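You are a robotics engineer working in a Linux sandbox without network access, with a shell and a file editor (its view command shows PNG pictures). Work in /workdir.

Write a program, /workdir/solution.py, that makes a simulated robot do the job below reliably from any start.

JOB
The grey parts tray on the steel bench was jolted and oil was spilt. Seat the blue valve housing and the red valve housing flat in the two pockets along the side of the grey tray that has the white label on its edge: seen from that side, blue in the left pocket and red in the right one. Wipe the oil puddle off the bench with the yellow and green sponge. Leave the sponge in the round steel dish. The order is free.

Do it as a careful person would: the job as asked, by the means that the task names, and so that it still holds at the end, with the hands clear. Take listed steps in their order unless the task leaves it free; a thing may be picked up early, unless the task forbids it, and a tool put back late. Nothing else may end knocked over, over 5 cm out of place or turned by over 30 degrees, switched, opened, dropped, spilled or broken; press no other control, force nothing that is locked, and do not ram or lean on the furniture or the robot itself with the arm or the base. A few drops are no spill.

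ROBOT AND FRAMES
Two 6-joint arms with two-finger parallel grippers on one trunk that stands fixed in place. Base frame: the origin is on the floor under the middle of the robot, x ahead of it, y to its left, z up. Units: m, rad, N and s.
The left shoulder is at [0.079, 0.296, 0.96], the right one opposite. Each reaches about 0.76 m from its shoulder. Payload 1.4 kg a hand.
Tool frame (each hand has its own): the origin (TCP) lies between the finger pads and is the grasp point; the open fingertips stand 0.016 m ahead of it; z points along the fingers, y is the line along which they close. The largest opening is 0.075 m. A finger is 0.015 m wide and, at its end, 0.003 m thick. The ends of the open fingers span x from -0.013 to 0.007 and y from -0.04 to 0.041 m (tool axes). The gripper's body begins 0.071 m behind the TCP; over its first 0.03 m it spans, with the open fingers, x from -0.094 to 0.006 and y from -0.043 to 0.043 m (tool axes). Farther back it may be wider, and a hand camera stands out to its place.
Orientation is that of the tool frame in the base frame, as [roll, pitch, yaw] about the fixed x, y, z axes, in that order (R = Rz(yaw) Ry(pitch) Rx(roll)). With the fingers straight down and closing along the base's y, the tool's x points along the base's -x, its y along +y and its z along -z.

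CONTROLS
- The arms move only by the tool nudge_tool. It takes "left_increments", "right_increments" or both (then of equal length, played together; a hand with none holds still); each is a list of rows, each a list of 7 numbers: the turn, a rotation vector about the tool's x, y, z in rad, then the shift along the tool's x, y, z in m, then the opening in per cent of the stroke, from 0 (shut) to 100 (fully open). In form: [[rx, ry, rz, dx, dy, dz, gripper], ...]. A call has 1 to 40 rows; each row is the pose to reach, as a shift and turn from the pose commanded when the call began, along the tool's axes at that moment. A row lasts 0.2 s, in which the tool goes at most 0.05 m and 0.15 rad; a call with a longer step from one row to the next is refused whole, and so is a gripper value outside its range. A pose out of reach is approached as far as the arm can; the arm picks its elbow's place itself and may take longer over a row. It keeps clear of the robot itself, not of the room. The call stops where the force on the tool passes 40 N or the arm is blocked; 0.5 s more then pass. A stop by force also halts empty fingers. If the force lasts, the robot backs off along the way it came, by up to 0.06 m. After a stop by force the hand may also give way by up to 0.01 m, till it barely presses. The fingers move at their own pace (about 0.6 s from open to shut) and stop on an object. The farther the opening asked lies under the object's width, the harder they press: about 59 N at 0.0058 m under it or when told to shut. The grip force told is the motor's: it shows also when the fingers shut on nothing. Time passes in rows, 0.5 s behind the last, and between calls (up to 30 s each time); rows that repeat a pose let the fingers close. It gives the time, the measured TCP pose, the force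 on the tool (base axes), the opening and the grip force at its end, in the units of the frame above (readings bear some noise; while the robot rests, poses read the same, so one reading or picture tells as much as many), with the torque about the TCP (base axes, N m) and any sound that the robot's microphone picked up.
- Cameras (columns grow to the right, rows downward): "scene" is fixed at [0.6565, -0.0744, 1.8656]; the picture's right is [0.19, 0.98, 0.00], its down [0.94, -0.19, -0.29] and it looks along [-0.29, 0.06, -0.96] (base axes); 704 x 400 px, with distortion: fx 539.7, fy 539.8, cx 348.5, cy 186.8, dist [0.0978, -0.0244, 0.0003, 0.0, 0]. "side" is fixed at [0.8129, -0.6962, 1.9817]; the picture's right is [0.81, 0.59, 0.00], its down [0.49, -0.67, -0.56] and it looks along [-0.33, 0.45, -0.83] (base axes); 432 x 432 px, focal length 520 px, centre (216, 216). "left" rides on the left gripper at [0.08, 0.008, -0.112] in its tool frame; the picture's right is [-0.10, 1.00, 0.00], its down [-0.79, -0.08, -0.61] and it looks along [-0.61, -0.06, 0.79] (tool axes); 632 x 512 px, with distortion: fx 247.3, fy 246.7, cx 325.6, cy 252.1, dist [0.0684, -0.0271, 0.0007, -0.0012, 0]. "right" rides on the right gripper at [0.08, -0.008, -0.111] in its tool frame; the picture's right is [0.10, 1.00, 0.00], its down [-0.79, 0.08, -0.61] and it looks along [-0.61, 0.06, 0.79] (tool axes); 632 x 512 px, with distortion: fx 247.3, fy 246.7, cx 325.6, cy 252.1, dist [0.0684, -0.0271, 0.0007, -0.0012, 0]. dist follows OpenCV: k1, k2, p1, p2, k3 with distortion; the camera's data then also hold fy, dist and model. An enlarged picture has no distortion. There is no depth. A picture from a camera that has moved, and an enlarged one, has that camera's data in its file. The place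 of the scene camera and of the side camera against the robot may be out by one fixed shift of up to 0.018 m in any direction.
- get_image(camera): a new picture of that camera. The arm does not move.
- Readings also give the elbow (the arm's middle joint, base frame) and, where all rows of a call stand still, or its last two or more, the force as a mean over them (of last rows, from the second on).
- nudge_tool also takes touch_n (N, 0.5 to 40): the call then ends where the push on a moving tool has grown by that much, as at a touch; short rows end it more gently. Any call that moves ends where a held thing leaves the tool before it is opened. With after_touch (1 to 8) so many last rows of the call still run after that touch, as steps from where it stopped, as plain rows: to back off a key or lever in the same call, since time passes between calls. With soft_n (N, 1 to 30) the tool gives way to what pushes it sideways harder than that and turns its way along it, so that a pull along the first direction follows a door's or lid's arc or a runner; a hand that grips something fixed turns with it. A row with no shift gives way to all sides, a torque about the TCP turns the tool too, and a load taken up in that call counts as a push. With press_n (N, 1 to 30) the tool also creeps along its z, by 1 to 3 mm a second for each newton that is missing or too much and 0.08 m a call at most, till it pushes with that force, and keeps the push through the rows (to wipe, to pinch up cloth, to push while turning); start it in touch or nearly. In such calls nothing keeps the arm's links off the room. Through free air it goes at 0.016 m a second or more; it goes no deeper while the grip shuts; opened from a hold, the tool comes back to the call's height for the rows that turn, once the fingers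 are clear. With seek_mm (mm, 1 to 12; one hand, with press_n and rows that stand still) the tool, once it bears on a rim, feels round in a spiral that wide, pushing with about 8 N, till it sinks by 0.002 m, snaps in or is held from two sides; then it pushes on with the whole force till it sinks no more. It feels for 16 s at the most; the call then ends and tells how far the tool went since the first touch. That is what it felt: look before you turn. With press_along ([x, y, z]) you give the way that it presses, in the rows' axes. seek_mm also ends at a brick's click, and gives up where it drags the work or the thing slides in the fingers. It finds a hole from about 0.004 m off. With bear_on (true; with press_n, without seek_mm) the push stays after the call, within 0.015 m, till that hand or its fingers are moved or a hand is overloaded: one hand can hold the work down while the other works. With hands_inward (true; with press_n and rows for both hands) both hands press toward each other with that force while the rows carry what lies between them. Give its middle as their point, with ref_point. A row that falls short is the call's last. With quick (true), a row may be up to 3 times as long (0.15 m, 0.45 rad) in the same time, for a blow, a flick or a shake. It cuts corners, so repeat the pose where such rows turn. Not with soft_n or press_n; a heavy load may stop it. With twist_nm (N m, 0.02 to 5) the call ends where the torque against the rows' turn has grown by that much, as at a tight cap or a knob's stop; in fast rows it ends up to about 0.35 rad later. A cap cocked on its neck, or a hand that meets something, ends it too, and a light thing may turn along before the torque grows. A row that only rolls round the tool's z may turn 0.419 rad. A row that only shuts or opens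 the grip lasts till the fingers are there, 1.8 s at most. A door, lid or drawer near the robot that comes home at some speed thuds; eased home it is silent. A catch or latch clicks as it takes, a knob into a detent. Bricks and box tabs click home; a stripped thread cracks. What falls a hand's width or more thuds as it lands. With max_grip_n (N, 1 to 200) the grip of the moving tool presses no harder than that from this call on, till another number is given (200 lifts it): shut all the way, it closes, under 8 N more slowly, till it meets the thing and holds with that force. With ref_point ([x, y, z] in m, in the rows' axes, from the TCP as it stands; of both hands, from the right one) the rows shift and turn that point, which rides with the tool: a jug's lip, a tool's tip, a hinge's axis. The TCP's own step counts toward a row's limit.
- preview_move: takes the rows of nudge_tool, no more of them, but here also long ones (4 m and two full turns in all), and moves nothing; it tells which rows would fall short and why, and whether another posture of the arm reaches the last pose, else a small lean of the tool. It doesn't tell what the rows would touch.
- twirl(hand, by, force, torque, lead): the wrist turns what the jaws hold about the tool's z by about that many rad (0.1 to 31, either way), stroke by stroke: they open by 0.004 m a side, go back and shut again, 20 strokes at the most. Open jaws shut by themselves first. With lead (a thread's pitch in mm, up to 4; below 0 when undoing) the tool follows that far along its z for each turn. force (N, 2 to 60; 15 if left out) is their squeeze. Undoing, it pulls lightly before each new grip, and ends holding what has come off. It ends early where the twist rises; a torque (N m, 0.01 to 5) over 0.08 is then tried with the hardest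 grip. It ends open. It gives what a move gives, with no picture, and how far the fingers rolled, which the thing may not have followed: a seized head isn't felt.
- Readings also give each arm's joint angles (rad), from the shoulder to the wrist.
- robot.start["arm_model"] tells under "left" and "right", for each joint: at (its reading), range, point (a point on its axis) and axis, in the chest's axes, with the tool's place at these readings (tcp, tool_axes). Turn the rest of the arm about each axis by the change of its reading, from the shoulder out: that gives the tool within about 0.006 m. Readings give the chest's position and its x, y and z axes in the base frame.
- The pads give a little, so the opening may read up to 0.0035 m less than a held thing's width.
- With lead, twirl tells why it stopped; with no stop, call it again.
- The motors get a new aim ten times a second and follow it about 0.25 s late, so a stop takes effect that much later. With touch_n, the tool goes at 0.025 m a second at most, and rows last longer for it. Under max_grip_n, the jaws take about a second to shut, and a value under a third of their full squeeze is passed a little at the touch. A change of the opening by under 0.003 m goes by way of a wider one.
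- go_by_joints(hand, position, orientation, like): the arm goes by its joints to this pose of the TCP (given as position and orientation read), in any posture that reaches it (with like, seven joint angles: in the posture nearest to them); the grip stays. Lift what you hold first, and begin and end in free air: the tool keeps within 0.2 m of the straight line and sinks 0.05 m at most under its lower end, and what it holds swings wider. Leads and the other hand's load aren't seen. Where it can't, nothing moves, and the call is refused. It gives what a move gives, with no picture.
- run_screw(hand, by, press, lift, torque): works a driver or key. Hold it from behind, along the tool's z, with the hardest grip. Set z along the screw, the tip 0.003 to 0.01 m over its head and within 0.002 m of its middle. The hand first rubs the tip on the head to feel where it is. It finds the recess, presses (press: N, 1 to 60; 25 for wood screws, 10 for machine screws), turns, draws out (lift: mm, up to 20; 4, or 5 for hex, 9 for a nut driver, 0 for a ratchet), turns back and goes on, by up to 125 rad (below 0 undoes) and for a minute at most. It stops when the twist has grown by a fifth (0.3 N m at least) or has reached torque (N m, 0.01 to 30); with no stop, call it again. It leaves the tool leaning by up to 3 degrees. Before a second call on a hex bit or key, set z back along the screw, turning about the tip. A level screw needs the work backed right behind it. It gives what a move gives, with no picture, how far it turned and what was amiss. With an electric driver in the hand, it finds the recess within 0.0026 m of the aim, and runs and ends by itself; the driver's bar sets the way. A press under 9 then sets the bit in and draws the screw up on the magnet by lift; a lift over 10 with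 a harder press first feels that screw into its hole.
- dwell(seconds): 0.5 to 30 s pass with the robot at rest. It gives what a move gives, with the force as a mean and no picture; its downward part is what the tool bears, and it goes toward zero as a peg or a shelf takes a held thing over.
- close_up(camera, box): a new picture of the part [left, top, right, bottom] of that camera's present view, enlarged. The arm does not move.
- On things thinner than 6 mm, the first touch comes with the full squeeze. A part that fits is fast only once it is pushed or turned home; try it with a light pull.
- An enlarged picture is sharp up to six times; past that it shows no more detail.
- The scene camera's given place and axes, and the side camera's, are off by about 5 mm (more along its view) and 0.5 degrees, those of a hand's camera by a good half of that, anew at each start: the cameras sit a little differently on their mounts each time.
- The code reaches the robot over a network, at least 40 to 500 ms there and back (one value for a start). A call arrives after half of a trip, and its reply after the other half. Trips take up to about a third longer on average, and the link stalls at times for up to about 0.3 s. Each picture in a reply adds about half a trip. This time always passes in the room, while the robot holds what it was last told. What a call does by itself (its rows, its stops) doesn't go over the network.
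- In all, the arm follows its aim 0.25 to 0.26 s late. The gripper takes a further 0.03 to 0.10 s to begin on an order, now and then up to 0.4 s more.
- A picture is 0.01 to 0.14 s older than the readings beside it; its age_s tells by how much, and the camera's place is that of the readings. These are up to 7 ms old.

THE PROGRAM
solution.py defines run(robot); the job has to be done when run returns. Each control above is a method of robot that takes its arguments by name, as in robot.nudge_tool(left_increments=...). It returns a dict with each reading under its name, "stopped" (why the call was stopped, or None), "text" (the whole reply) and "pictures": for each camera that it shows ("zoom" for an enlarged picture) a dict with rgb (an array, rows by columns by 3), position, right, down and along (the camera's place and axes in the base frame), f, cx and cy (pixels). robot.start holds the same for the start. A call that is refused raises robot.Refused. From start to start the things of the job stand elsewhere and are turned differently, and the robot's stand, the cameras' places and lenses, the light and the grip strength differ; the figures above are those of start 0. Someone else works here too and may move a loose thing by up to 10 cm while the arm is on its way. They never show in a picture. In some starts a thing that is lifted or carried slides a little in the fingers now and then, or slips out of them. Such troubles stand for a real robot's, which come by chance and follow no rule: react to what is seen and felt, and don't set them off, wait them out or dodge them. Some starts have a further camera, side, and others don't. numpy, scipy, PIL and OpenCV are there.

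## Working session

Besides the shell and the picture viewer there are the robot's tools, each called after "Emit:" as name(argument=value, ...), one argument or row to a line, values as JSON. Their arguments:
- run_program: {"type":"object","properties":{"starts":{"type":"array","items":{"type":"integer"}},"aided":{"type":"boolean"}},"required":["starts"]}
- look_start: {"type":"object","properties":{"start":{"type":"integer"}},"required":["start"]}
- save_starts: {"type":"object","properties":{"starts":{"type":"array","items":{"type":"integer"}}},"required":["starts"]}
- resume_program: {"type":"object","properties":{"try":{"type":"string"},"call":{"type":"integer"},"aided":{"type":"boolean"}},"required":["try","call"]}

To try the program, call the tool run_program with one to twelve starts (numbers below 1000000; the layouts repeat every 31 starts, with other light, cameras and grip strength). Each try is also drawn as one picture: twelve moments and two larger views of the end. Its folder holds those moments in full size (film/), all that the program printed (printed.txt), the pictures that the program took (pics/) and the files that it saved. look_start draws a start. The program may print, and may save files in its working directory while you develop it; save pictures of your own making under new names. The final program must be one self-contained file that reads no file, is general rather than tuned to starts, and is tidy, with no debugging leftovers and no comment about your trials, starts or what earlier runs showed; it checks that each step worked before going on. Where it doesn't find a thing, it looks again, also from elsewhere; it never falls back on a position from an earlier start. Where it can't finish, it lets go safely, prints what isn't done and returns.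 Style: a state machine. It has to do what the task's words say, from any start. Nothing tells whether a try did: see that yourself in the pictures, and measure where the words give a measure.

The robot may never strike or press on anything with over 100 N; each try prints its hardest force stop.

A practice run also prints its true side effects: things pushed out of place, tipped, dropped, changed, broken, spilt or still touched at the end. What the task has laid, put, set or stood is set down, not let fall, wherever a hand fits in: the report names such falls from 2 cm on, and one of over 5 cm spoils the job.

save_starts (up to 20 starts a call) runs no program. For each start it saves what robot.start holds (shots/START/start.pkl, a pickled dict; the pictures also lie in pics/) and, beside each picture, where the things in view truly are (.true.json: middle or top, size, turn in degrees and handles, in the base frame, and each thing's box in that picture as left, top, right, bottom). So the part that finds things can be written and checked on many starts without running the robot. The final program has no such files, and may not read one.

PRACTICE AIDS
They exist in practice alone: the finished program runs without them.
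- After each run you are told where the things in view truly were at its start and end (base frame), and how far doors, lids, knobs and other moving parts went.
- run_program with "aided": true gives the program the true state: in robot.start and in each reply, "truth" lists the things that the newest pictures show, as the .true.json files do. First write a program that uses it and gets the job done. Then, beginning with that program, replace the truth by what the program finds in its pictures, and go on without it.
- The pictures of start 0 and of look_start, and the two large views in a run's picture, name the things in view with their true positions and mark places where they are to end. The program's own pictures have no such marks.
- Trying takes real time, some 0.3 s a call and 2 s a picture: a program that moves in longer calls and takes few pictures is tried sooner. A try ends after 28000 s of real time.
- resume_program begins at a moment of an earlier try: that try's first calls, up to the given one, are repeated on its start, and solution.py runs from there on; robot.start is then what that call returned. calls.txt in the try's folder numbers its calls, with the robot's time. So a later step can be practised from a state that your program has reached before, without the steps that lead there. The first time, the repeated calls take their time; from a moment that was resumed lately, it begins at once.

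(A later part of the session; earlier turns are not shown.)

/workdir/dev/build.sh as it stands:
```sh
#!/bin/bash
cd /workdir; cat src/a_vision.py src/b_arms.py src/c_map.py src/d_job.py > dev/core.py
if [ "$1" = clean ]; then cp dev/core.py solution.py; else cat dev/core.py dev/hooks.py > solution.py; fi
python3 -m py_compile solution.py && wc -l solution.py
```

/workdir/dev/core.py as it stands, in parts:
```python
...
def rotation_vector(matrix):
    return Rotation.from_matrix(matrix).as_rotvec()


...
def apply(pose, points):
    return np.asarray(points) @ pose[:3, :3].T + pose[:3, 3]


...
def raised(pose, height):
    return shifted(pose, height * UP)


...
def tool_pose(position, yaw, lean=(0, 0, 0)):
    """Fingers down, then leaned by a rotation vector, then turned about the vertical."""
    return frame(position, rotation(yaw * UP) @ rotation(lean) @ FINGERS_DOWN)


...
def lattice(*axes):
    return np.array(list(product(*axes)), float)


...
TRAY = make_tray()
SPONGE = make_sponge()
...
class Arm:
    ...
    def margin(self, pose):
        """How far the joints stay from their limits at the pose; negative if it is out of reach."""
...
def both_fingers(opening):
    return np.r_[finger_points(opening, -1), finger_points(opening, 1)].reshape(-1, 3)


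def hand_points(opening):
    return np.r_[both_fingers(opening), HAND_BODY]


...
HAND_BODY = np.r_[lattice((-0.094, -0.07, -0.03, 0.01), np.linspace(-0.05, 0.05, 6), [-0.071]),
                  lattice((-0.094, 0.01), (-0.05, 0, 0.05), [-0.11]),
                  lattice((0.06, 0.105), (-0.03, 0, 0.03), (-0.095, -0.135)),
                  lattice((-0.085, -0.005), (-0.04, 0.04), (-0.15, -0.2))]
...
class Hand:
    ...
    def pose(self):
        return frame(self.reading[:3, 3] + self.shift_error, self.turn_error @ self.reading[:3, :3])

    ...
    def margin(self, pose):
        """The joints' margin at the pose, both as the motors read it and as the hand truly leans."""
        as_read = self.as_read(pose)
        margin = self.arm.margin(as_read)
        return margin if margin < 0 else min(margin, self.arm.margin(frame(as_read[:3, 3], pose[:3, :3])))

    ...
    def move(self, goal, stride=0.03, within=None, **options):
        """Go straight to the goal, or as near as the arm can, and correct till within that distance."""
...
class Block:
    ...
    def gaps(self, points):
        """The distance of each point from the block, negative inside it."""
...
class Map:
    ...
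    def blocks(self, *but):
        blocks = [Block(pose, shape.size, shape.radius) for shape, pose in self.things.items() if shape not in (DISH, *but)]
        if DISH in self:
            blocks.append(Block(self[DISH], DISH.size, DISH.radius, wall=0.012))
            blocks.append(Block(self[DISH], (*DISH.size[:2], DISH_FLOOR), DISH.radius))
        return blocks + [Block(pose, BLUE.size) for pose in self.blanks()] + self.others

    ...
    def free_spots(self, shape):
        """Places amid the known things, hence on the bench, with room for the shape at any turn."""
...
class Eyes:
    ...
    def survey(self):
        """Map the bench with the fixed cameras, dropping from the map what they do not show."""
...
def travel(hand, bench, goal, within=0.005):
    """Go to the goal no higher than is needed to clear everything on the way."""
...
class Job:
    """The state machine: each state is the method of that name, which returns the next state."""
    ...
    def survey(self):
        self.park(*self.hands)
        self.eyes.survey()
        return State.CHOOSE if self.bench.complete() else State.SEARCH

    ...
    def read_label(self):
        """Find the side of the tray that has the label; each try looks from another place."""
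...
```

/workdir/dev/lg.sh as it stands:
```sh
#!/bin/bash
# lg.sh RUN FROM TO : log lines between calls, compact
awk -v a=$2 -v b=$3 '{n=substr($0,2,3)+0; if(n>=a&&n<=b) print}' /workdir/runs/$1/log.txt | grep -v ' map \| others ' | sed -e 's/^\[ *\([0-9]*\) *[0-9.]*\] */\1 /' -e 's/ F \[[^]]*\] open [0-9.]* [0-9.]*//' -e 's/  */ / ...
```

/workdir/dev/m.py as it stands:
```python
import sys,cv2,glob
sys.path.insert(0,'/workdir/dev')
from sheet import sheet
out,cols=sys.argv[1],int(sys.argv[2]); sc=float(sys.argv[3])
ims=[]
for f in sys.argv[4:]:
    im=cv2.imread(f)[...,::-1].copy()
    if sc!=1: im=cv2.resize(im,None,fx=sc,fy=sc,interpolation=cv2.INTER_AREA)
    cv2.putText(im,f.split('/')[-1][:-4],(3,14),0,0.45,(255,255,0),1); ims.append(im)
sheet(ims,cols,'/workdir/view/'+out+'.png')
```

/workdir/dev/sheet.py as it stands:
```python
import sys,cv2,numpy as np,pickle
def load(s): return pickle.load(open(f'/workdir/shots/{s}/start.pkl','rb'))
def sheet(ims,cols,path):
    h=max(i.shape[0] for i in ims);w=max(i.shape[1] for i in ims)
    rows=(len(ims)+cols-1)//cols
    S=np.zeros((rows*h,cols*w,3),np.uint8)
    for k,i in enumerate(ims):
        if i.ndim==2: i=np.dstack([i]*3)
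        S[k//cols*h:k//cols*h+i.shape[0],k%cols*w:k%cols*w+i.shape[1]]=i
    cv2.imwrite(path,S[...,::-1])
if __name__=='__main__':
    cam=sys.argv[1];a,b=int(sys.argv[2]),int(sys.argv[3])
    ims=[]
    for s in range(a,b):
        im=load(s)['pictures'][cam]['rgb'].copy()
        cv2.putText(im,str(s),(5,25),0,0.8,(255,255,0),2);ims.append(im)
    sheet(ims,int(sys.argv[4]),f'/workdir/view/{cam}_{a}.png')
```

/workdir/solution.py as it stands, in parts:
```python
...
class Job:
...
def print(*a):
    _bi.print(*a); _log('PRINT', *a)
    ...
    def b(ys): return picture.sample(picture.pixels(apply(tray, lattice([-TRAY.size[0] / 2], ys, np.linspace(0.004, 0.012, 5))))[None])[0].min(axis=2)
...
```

```bash
cd /workdir; dev/lg.sh 021_start111 97 116 135 | grep -v 'fit tray\|fit steel\|fit sponge\|fit blue\| oil\|BAD'; grep ' map \| others ' runs/021_start111/log.txt | awk '{n=substr($0,2,3)+0; if(n==97) print}' | cut -c13-200; dev/lg.sh 021_start111 134 140 135; cd runs/021_start111;  python3 ../../dev/m.py s111 3 0.7 $(ls f1{04,09,13,14,15}*red*.jpg 2>/dev/null| head -3)
```

```text
97 fit red 1 0.01 OK s0.82 c0.90 v1.00 (477.8,177.5,790.8) yaw-164.6 tilt0.1
97 fit red 3 0.01 OK s0.85 c0.90 v1.00 (477.8,177.4,790.9) yaw15.4 tilt0.1
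97 STATE CHOOSE red
97 plan left red 3 (478.6,174.4,800.0) yaw15.4 tilt0.0 tool (477.9,176.9,825.1) yaw-74.6 tilt32.0 open 0.075 base 0.0 10.0 0.4s
97 plan right sponge (483.5,65.5,800.0) yaw-7.7 tilt0.0 tool (484.4,111.8,829.6) yaw167.7 tilt32.0 open 0.003 base 27.0 30.8 HOOK 0.117
97 STATE APPROACH red
98 move left 14 (474.1,191.8,885.6) yaw-74.7 tilt32.2 miss [ 0.5 -0.4 0.1] 0.4 
99 fit red 3 0.04 OK s0.69 c0.71 v1.00 (476.8,182.2,795.3) yaw15.7 tilt4.4
99 fit red 3 0.05 OK s0.69 c0.71 v1.00 (476.1,181.5,796.1) yaw15.8 tilt6.0
99 fit red 3 0.13 OK s0.69 c0.71 v1.00 (476.4,184.1,795.1) yaw15.8 tilt0.7
99 err left [ 4.6 -7.2 -7.8] [8. 3.4 1.6]
99 plan left red 3 (478.6,174.4,800.0) yaw15.4 tilt0.0 tool (477.9,176.9,825.1) yaw-74.6 tilt32.0 open 0.075 base 0.0 3.9 0.1s
100 move left 5 (476.6,176.8,851.8) yaw-74.5 tilt32.2 miss [-1.3 -0.1 -2.7] 0.4 
101 fit red 3 0.015 OK s0.71 c0.89 v1.00 (475.5,172.7,801.9) yaw15.2 tilt2.4
102 fit red 3 0.04 OK s0.64 c0.61 v1.00 (476.4,173.0,798.5) yaw15.2 tilt2.6
102 fit red 3 0.05 OK s0.64 c0.61 v1.00 (476.4,173.0,798.5) yaw15.2 tilt2.6
102 fit red 3 0.13 OK s0.64 c0.61 v1.00 (476.5,173.0,798.4) yaw15.1 tilt2.8
102 err left [ 8.9 -4.6 -6.3] [6.7 5.8 1.6]
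103 move left 1 (477.9,175.4,856.9) yaw-74.3 tilt32.3 miss [ 0. -1.4 2.3] 0.4 
104 fit red 3 0.015 OK s0.73 c0.86 v1.00 (477.1,172.3,806.0) yaw15.1 tilt0.8
104 err left [ 10.2 -1.7 -12.4] [5.9 5.7 1.9]
104 STATE PICK red
105 move left 4 (479.0,176.8,832.0) yaw-74.9 tilt32.5 miss [ 1.1 -0.1 6.9] 0.6 
106 move left 1 (479.2,177.0,831.5) yaw-74.9 tilt32.2 miss [1.3 0.1 6.4] 0.4 
107 move left 1 (479.1,177.0,831.1) yaw-74.8 tilt32.3 miss [1.2 0.1 6. ] 0.5 
108 move left 1 (479.0,177.1,830.8) yaw-74.9 tilt32.3 miss [1.1 0.2 5.7] 0.5 
109 fit red 3 0.015 OK s0.73 c0.87 v1.00 (477.8,173.3,797.1) yaw15.4 tilt1.0
109 err left [10.7 -0.1 -9.6] [5. 5.3 1.8]
110 move left 2 (479.6,178.4,831.5) yaw-75.1 tilt32.5 miss [1.7 1.5 6.4] 0.9 
111 move left 1 (479.9,177.8,830.3) yaw-75.0 tilt32.1 miss [2. 0.9 5.2] 0.5 
112 move left 1 (480.1,177.6,830.1) yaw-74.9 tilt32.1 miss [2.2 0.7 5. ] 0.5 
113 move left 1 (480.4,177.6,829.8) yaw-75.1 tilt32.1 miss [2.5 0.7 4.7] 0.8 
114 fit red 3 0.015 OK s0.75 c0.87 v0.97 (478.4,174.2,798.9) yaw15.4 tilt0.9
114 err left [10.8 0.6 -8.5] [4.1 5.1 1.8]
115 move left 1 (480.6,178.1,828.6) yaw-75.1 tilt31.9 miss [2.7 1.2 3.5] 0.9 
116 move left 1 (480.5,178.1,828.6) yaw-75.1 tilt31.9 miss [2.6 1.2 3.5] 0.8 
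    map grey tray 0 (511.6,330.2,800.0) yaw0.1 tilt0.0
    map steel dish 0 (498.0,-341.5,800.0) yaw-2.6 tilt0.0
    map sponge 0 (483.5,65.5,800.0) yaw-7.7 tilt0.0
    map blue housing 0 (474.7,376.0,808.0) yaw88.2 tilt0.0
    map red housing 3 (478.6,174.4,800.0) yaw15.4 tilt0.0
    others [([0.714, 0.149], [0.195, 0.148, 0.045]), ([0.72, -0.149], [0.079, 0.051, 0.17])]
134 fit red 3 0.015 OK s0.77 c0.89 v0.95 (477.4,174.3,800.1) yaw15.4 tilt0.5
134 err left [11.9 2.4 -9.1] [1.9 4.6 1.6]
135 grip (0,) 0.0594 54.3 (482.4,177.1,825.0) yaw-75.9 tilt32.9 
136 move left 4 (477.6,176.2,827.5) yaw-75.1 tilt32.5 miss [ -4.8 -0.9 -15.5] 1.7 
137 move left 3 (473.1,175.3,829.2) yaw-73.4 tilt32.4 miss [ -9.3 -1.8 -13.8] 3.6 
138 move left 3 (468.8,175.0,830.2) yaw-72.9 tilt32.4 miss [-13.6 -2.1 -12.8] 4.3 
139 move left 4 (474.7,175.8,836.9) yaw-74.0 tilt32.5 miss [-7.7 -1.3 -6.1] 2.7 
140 fit red 3 0.025 OK s0.78 c0.90 v0.83 (475.2,172.2,812.4) yaw15.5 tilt2.8
140 load s0.78 c0.90 (475.2,172.2,812.4) yaw15.5 tilt2.8 inhand [-10.1 -0.1 22.7] dturn [ 0.4 2.6 -0.2]
140 STATE ROLL_OVER red
```

View /workdir/view/s111.png

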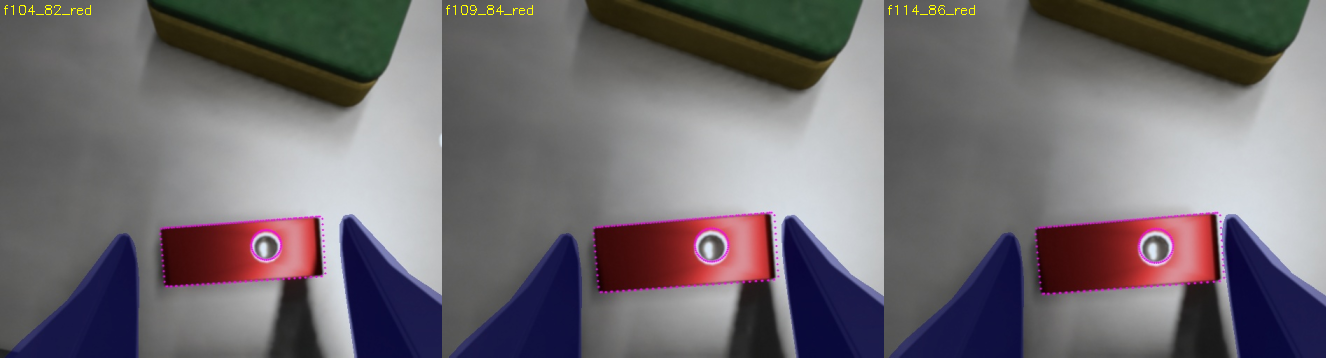

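```bash
cd /workdir; grep 'err left' runs/021_start111/log.txt | awk '{print $1,$2,$3,$4,$5,$6,$7,$8,$9,$10,$11,$12,$13,$14}' | sed -n '1p;3p;6p;9p;12p;15p;18p;21p;24p;36,38p' | cut -c1-90; cat dev/core.py > solution.py; cat >> solution.py <<'E'


def run(robot):
    job = Job(robot); job.survey(); job.tries[TRAY] = 0; job.read_label()
    hand, bench = job.hands[0], job.bench
    print('err', hand.shift_error.round(4), np.degrees(rotation_vector(hand.turn_error)).round(1))
    spots = bench.free_spots(SPONGE)
    for yaw, leans in ((np.pi / 2, (0, 24, 32, 38, 44, -32, -38, -44)), (-np.pi / 2, (24, 32, 38, 44, -38, -44))):
        for lean in leans:
            best = None
            for spot in lattice(np.arange(0.34, 0.44, 0.02), np.arange(0.0, 0.2, 0.02)):
                goal = tool_pose((*spot, 0.805), yaw, (0, np.radians(lean), 0))
                pts = apply(goal, hand_points(0.075)); pts[:, 2] = np.maximum(pts[:, 2] - 0.03, 0.801)
                gap = min(b.gaps(pts).min() for b in bench.blocks())
                if (best is None or gap > best[0]) and hand.margin(goal) > 0: best = gap, goal
            if best is None: print(yaw, lean, 'no reach'); continue
            gap, goal = best
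            travel(hand, bench, raised(goal, 0.05))
            zs = []
            for h in (0.035, 0.025, 0.015, 0.005, -0.005):
                hand.move(raised(goal, h), 0.004); zs.append(round(float(hand.pose[2, 3]) * 1000, 1))
                if hand.pose[2, 3] > goal[2, 3] + h + 0.009: break
            low = [round(float(apply(hand.pose, p)[:, 2].min()) * 1000, 1) for p in (both_fingers(0.075), HAND_BODY)]
            print(round(yaw, 1), lean, 'x-side up' if hand.pose[2, 0] > 0 else 'cam low', goal[:2, 3].round(2), round(gap, 3), zs, 'model fingers/body', low)
            hand.move(raised(goal, 0.07), 0.01, 0.008)
E
```

```text
[ 12 19.4] err left [ 0.8 -3.5 -5.4] [0.1 6.7 1.8]  
[ 18 46.0] err left [ 3.3 9.3 -1.4] [3.2 6. 1.7]  
[ 33 80.5] err left [ 3. 3.8 -0.9] [3.2 4.8 1.6]  
[ 44 92.6] err left [ 2.4 -6.1 -5.5] [-0.8 6.4 1.9]  
[ 50 99.8] err left [ 2.1 -8. -6.2] [-1.2 6.2 1.8]  
[ 60 138.9] err left [-0.6 8. -8.8] [2. 6.1 1.5]   
[ 78 173.6] err left [ 4.3 7.7 -10.1] [2.2 4.7 1. ] 
[ 84 178.3] err left [ 4.6 8.9 -12.2] [2.3 5.1 1.8]  
[104 214.1] err left [ 10.2 -1.7 -12.4] [5.9 5.7 1.9]   
[172 298.6] err left [ 0.9 -1.2 -7.2] [0.5 5.8 1.5]   
[174 300.0] err left [ 1.4 -1.7 -6.6] [0.5 5.9 1.5]   
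[176 302.2] err left [ 0.9 -0.4 -6.7] [0.5 5.6 1.5]   
```

Emit:
run_program(
  starts=[107],
)

```text
start 107: the program ran to its end; ended at 139 s after 97 calls; force stops 0; side effects: sponge was laid on the spill, not wiped over it; picture: runs/022_start107/film.png
truly, at the start (base frame, m): valve housing middle [0.391, 0.143, 0.811], turned 138.0 degrees; grey tray first pocket top [0.474, 0.377, 0.808], turned -90.0 degrees; valve housing middle [0.534, 0.146, 0.811], turned 25.0 degrees; grey tray second pocket top [0.474, 0.283, 0.808], turned -90.0 degrees; sponge middle [0.591, -0.068, 0.816]; screw dish top [0.445, -0.288, 0.814], turned 63.0 degrees; part tray middle [0.51, 0.33, 0.808], turned -90.0 degrees; valve housing middle [0.546, 0.283, 0.819], turned -90.0 degrees; valve housing middle [0.546, 0.377, 0.819], turned -90.0 degrees; steel parts dish middle [0.445, -0.288, 0.821], turned 63.0 degrees; part tray middle [0.712, 0.15, 0.808], turned -92.0 degrees
truly, at the end (base frame, m): valve housing middle [0.39, 0.141, 0.811], turned 135.0 degrees; grey tray first pocket top [0.474, 0.377, 0.808], turned -90.0 degrees; valve housing middle [0.534, 0.146, 0.811], turned 25.0 degrees; grey tray second pocket top [0.474, 0.283, 0.808], turned -90.0 degrees; sponge middle [0.591, -0.068, 0.816]; screw dish top [0.445, -0.288, 0.814], turned 63.0 degrees; valve housing middle [0.546, 0.283, 0.819], turned -90.0 degrees; part tray middle [0.51, 0.33, 0.808], turned -90.0 degrees; valve housing middle [0.546, 0.377, 0.819], turned -90.0 degrees; part tray middle [0.712, 0.15, 0.808], turned -92.0 degrees; steel parts dish middle [0.445, -0.288, 0.821], turned 63.0 degrees; dust plug middle [0.745, 0.115, 0.835], turned -92.0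 degrees; dust plug middle [0.748, 0.209, 0.835], turned -92.0 degrees; valve housing middle [0.75, 0.196, 0.819], turned -92.0 degrees; valve housing middle [0.746, 0.102, 0.819], turned -92.0 degrees
truly, parts that move: cell lamp switch turns from 0 (shut) to 90 (open) degrees: 90 at the start, 90 to 90 on the way, 90 at the end; start button slides from 0 (shut) to 4 (open) mm: -0 at the start, -0 to -0 on the way, -0 at the end; reset button slides from 0 (shut) to 4 (open) mm: -0 at the start, -0 to -0 on the way, -0 at the end
err [-0.0072  0.0163 -0.0006] [1.7 1.5 3. ]
1.6 0 x-side up [0.38 0.18] 0.011 [840.5, 830.0, 820.8, 815.7, 815.0] model fingers/body [798.8, 885.0]
1.6 24 x-side up [0.38 0.1 ] 0.006 [841.2, 829.6, 822.2, 821.4] model fingers/body [806.4, 846.4]
1.6 32 x-side up [0.36 0.18] 0.003 [839.8, 828.1, 822.5, 822.1] model fingers/body [807.5, 828.5]
1.6 38 x-side up [0.36 0.18] 0.003 [839.3, 829.7, 822.8, 821.7] model fingers/body [807.1, 817.7]
1.6 44 x-side up [0.36 0.18] 0.002 [838.5, 833.3, 832.5] model fingers/body [817.6, 816.3]
1.5707963267948966 -32 no reach
1.5707963267948966 -38 no reach
1.5707963267948966 -44 no reach
-1.6 24 x-side up [0.34 0.04] 0.079 [839.5, 829.0, 820.9, 811.0, 809.9] model fingers/body [794.5, 834.9]
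-1.6 32 x-side up [0.34 0.08] 0.039 [841.6, 831.6, 820.6, 810.0, 808.9] model fingers/body [794.0, 817.8]
-1.6 38 x-side up [0.34 0.1 ] 0.021 [839.4, 830.2, 819.1, 809.5, 809.2] model fingers/body [794.7, 806.2]
-1.6 44 x-side up [0.38 0.18] 0.005 [839.7, 829.6, 820.9, 818.3, 818.5] model fingers/body [803.8, 802.2]
-1.6 -38 cam low [0.38 0.18] 0.01 [837.7, 829.8, 820.0, 819.4] model fingers/body [805.2, 827.7]
-1.6 -44 cam low [0.38 0.18] 0.01 [838.7, 829.0, 820.6, 819.7] model fingers/body [805.9, 811.8]
```

```bash
cd /workdir/dev; ./build.sh; cat oil_view.py; python3 oil_view.py 018 021
```

```text
1798 solution.py
# before / after (scene, enhanced) / after (hand) for each run
from oil_pics import *
cols=[]
for run in sys.argv[1:]:
    box,pics,_=oil_pics(run); c=box.mean(0); ims=[]; S=[f for k,f in pics if k=='scene']; H=[f for k,f in pics if k!='scene']
    for f,g in ((S[0],1),(S[-1],5),((H or S)[-1],2)):
        p=Picture(load_pic(f)); v,seen,_=p.top_view(c-(0.085,0.11),c+(0.085,0.11),BENCH,0.001); m=np.median(v[seen],axis=0)
        im=np.clip(150+(v-m)*g,0,255).astype(np.uint8); im[~seen]=0; ims.append(im[:168,:218])
    col=np.vstack(ims).copy(); cv2.putText(col,run.split('start')[1]+f' x{len(S)-1}',(3,16),0,.55,(255,0,0),2); cols.append(col)
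while len(cols)>6 and len(cols)%6: cols.append(0*cols[0])
cv2.imwrite('/workdir/view/oil2.png',np.vstack([np.hstack(cols[i:i+6]) for i in range(0,len(cols),6)])[...,::-1])Traceback (most recent call last):
  File "/workdir/dev/oil_view.py", line 5, in <module>
    box,pics,_=oil_pics(run); c=box.mean(0); ims=[]; S=[f for k,f in pics if k=='scene']; H=[f for k,f in pics if k!='scene']
               ~~~~~~~~^^^^^
  File "/workdir/dev/oil_pics.py", line 8, in oil_pics
    R=f'/workdir/runs/{run}/'; calls=[int(l.split()[0]) for l in open(R+'calls.txt') if 'get_image' in l or 'close_up' in l]
                                                                 ~~~~^^^^^^^^^^^^^^^
FileNotFoundError: [Errno 2] No such file or directory: '/workdir/runs/018/calls.txt'
```

View /workdir/view/oil2.png

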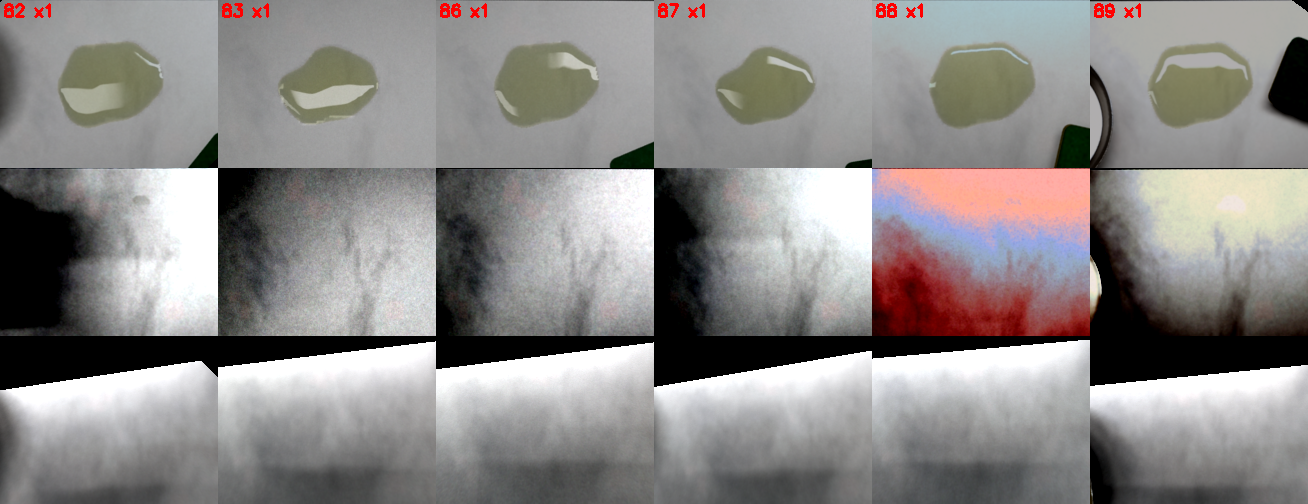

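```bash
cd /workdir; ls; ls runs | tail -30; wc -l src/*.py solution.py; cat dev/oil_view.py; cat dev/build.sh
```

```text
__pycache__
dev
pics
runs
shots
solution.py
src
src_v1
src_v2
src_v3
src_v4
start0
view
015_start81
015_start82
015_start83
016_start72
016_start82
016_start83
016_start85
017_start82
017_start83
017_start86
017_start87
017_start88
017_start89
018_start100
018_start101
018_start102
018_start93
018_start96
018_start97
018_start98
019_start105
019_start107
019_start108
019_start98
021_start111
021_start115
021_start121
021_start122
021_start98
022_start107
   556 src/a_vision.py
   244 src/b_arms.py
   117 src/c_map.py
   755 src/d_job.py
  1798 solution.py
  3470 total
# before / after (scene, enhanced) / after (hand) for each run
from oil_pics import *
cols=[]
for run in sys.argv[1:]:
    box,pics,_=oil_pics(run); c=box.mean(0); ims=[]; S=[f for k,f in pics if k=='scene']; H=[f for k,f in pics if k!='scene']
    for f,g in ((S[0],1),(S[-1],5),((H or S)[-1],2)):
        p=Picture(load_pic(f)); v,seen,_=p.top_view(c-(0.085,0.11),c+(0.085,0.11),BENCH,0.001); m=np.median(v[seen],axis=0)
        im=np.clip(150+(v-m)*g,0,255).astype(np.uint8); im[~seen]=0; ims.append(im[:168,:218])
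    col=np.vstack(ims).copy(); cv2.putText(col,run.split('start')[1]+f' x{len(S)-1}',(3,16),0,.55,(255,0,0),2); cols.append(col)
while len(cols)>6 and len(cols)%6: cols.append(0*cols[0])
cv2.imwrite('/workdir/view/oil2.png',np.vstack([np.hstack(cols[i:i+6]) for i in range(0,len(cols),6)])[...,::-1])
#!/bin/bash
cd /workdir; cat src/a_vision.py src/b_arms.py src/c_map.py src/d_job.py > dev/core.py
if [ "$1" = clean ]; then cp dev/core.py solution.py; else cat dev/core.py dev/hooks.py > solution.py; fi
python3 -m py_compile solution.py && wc -l solution.py
```

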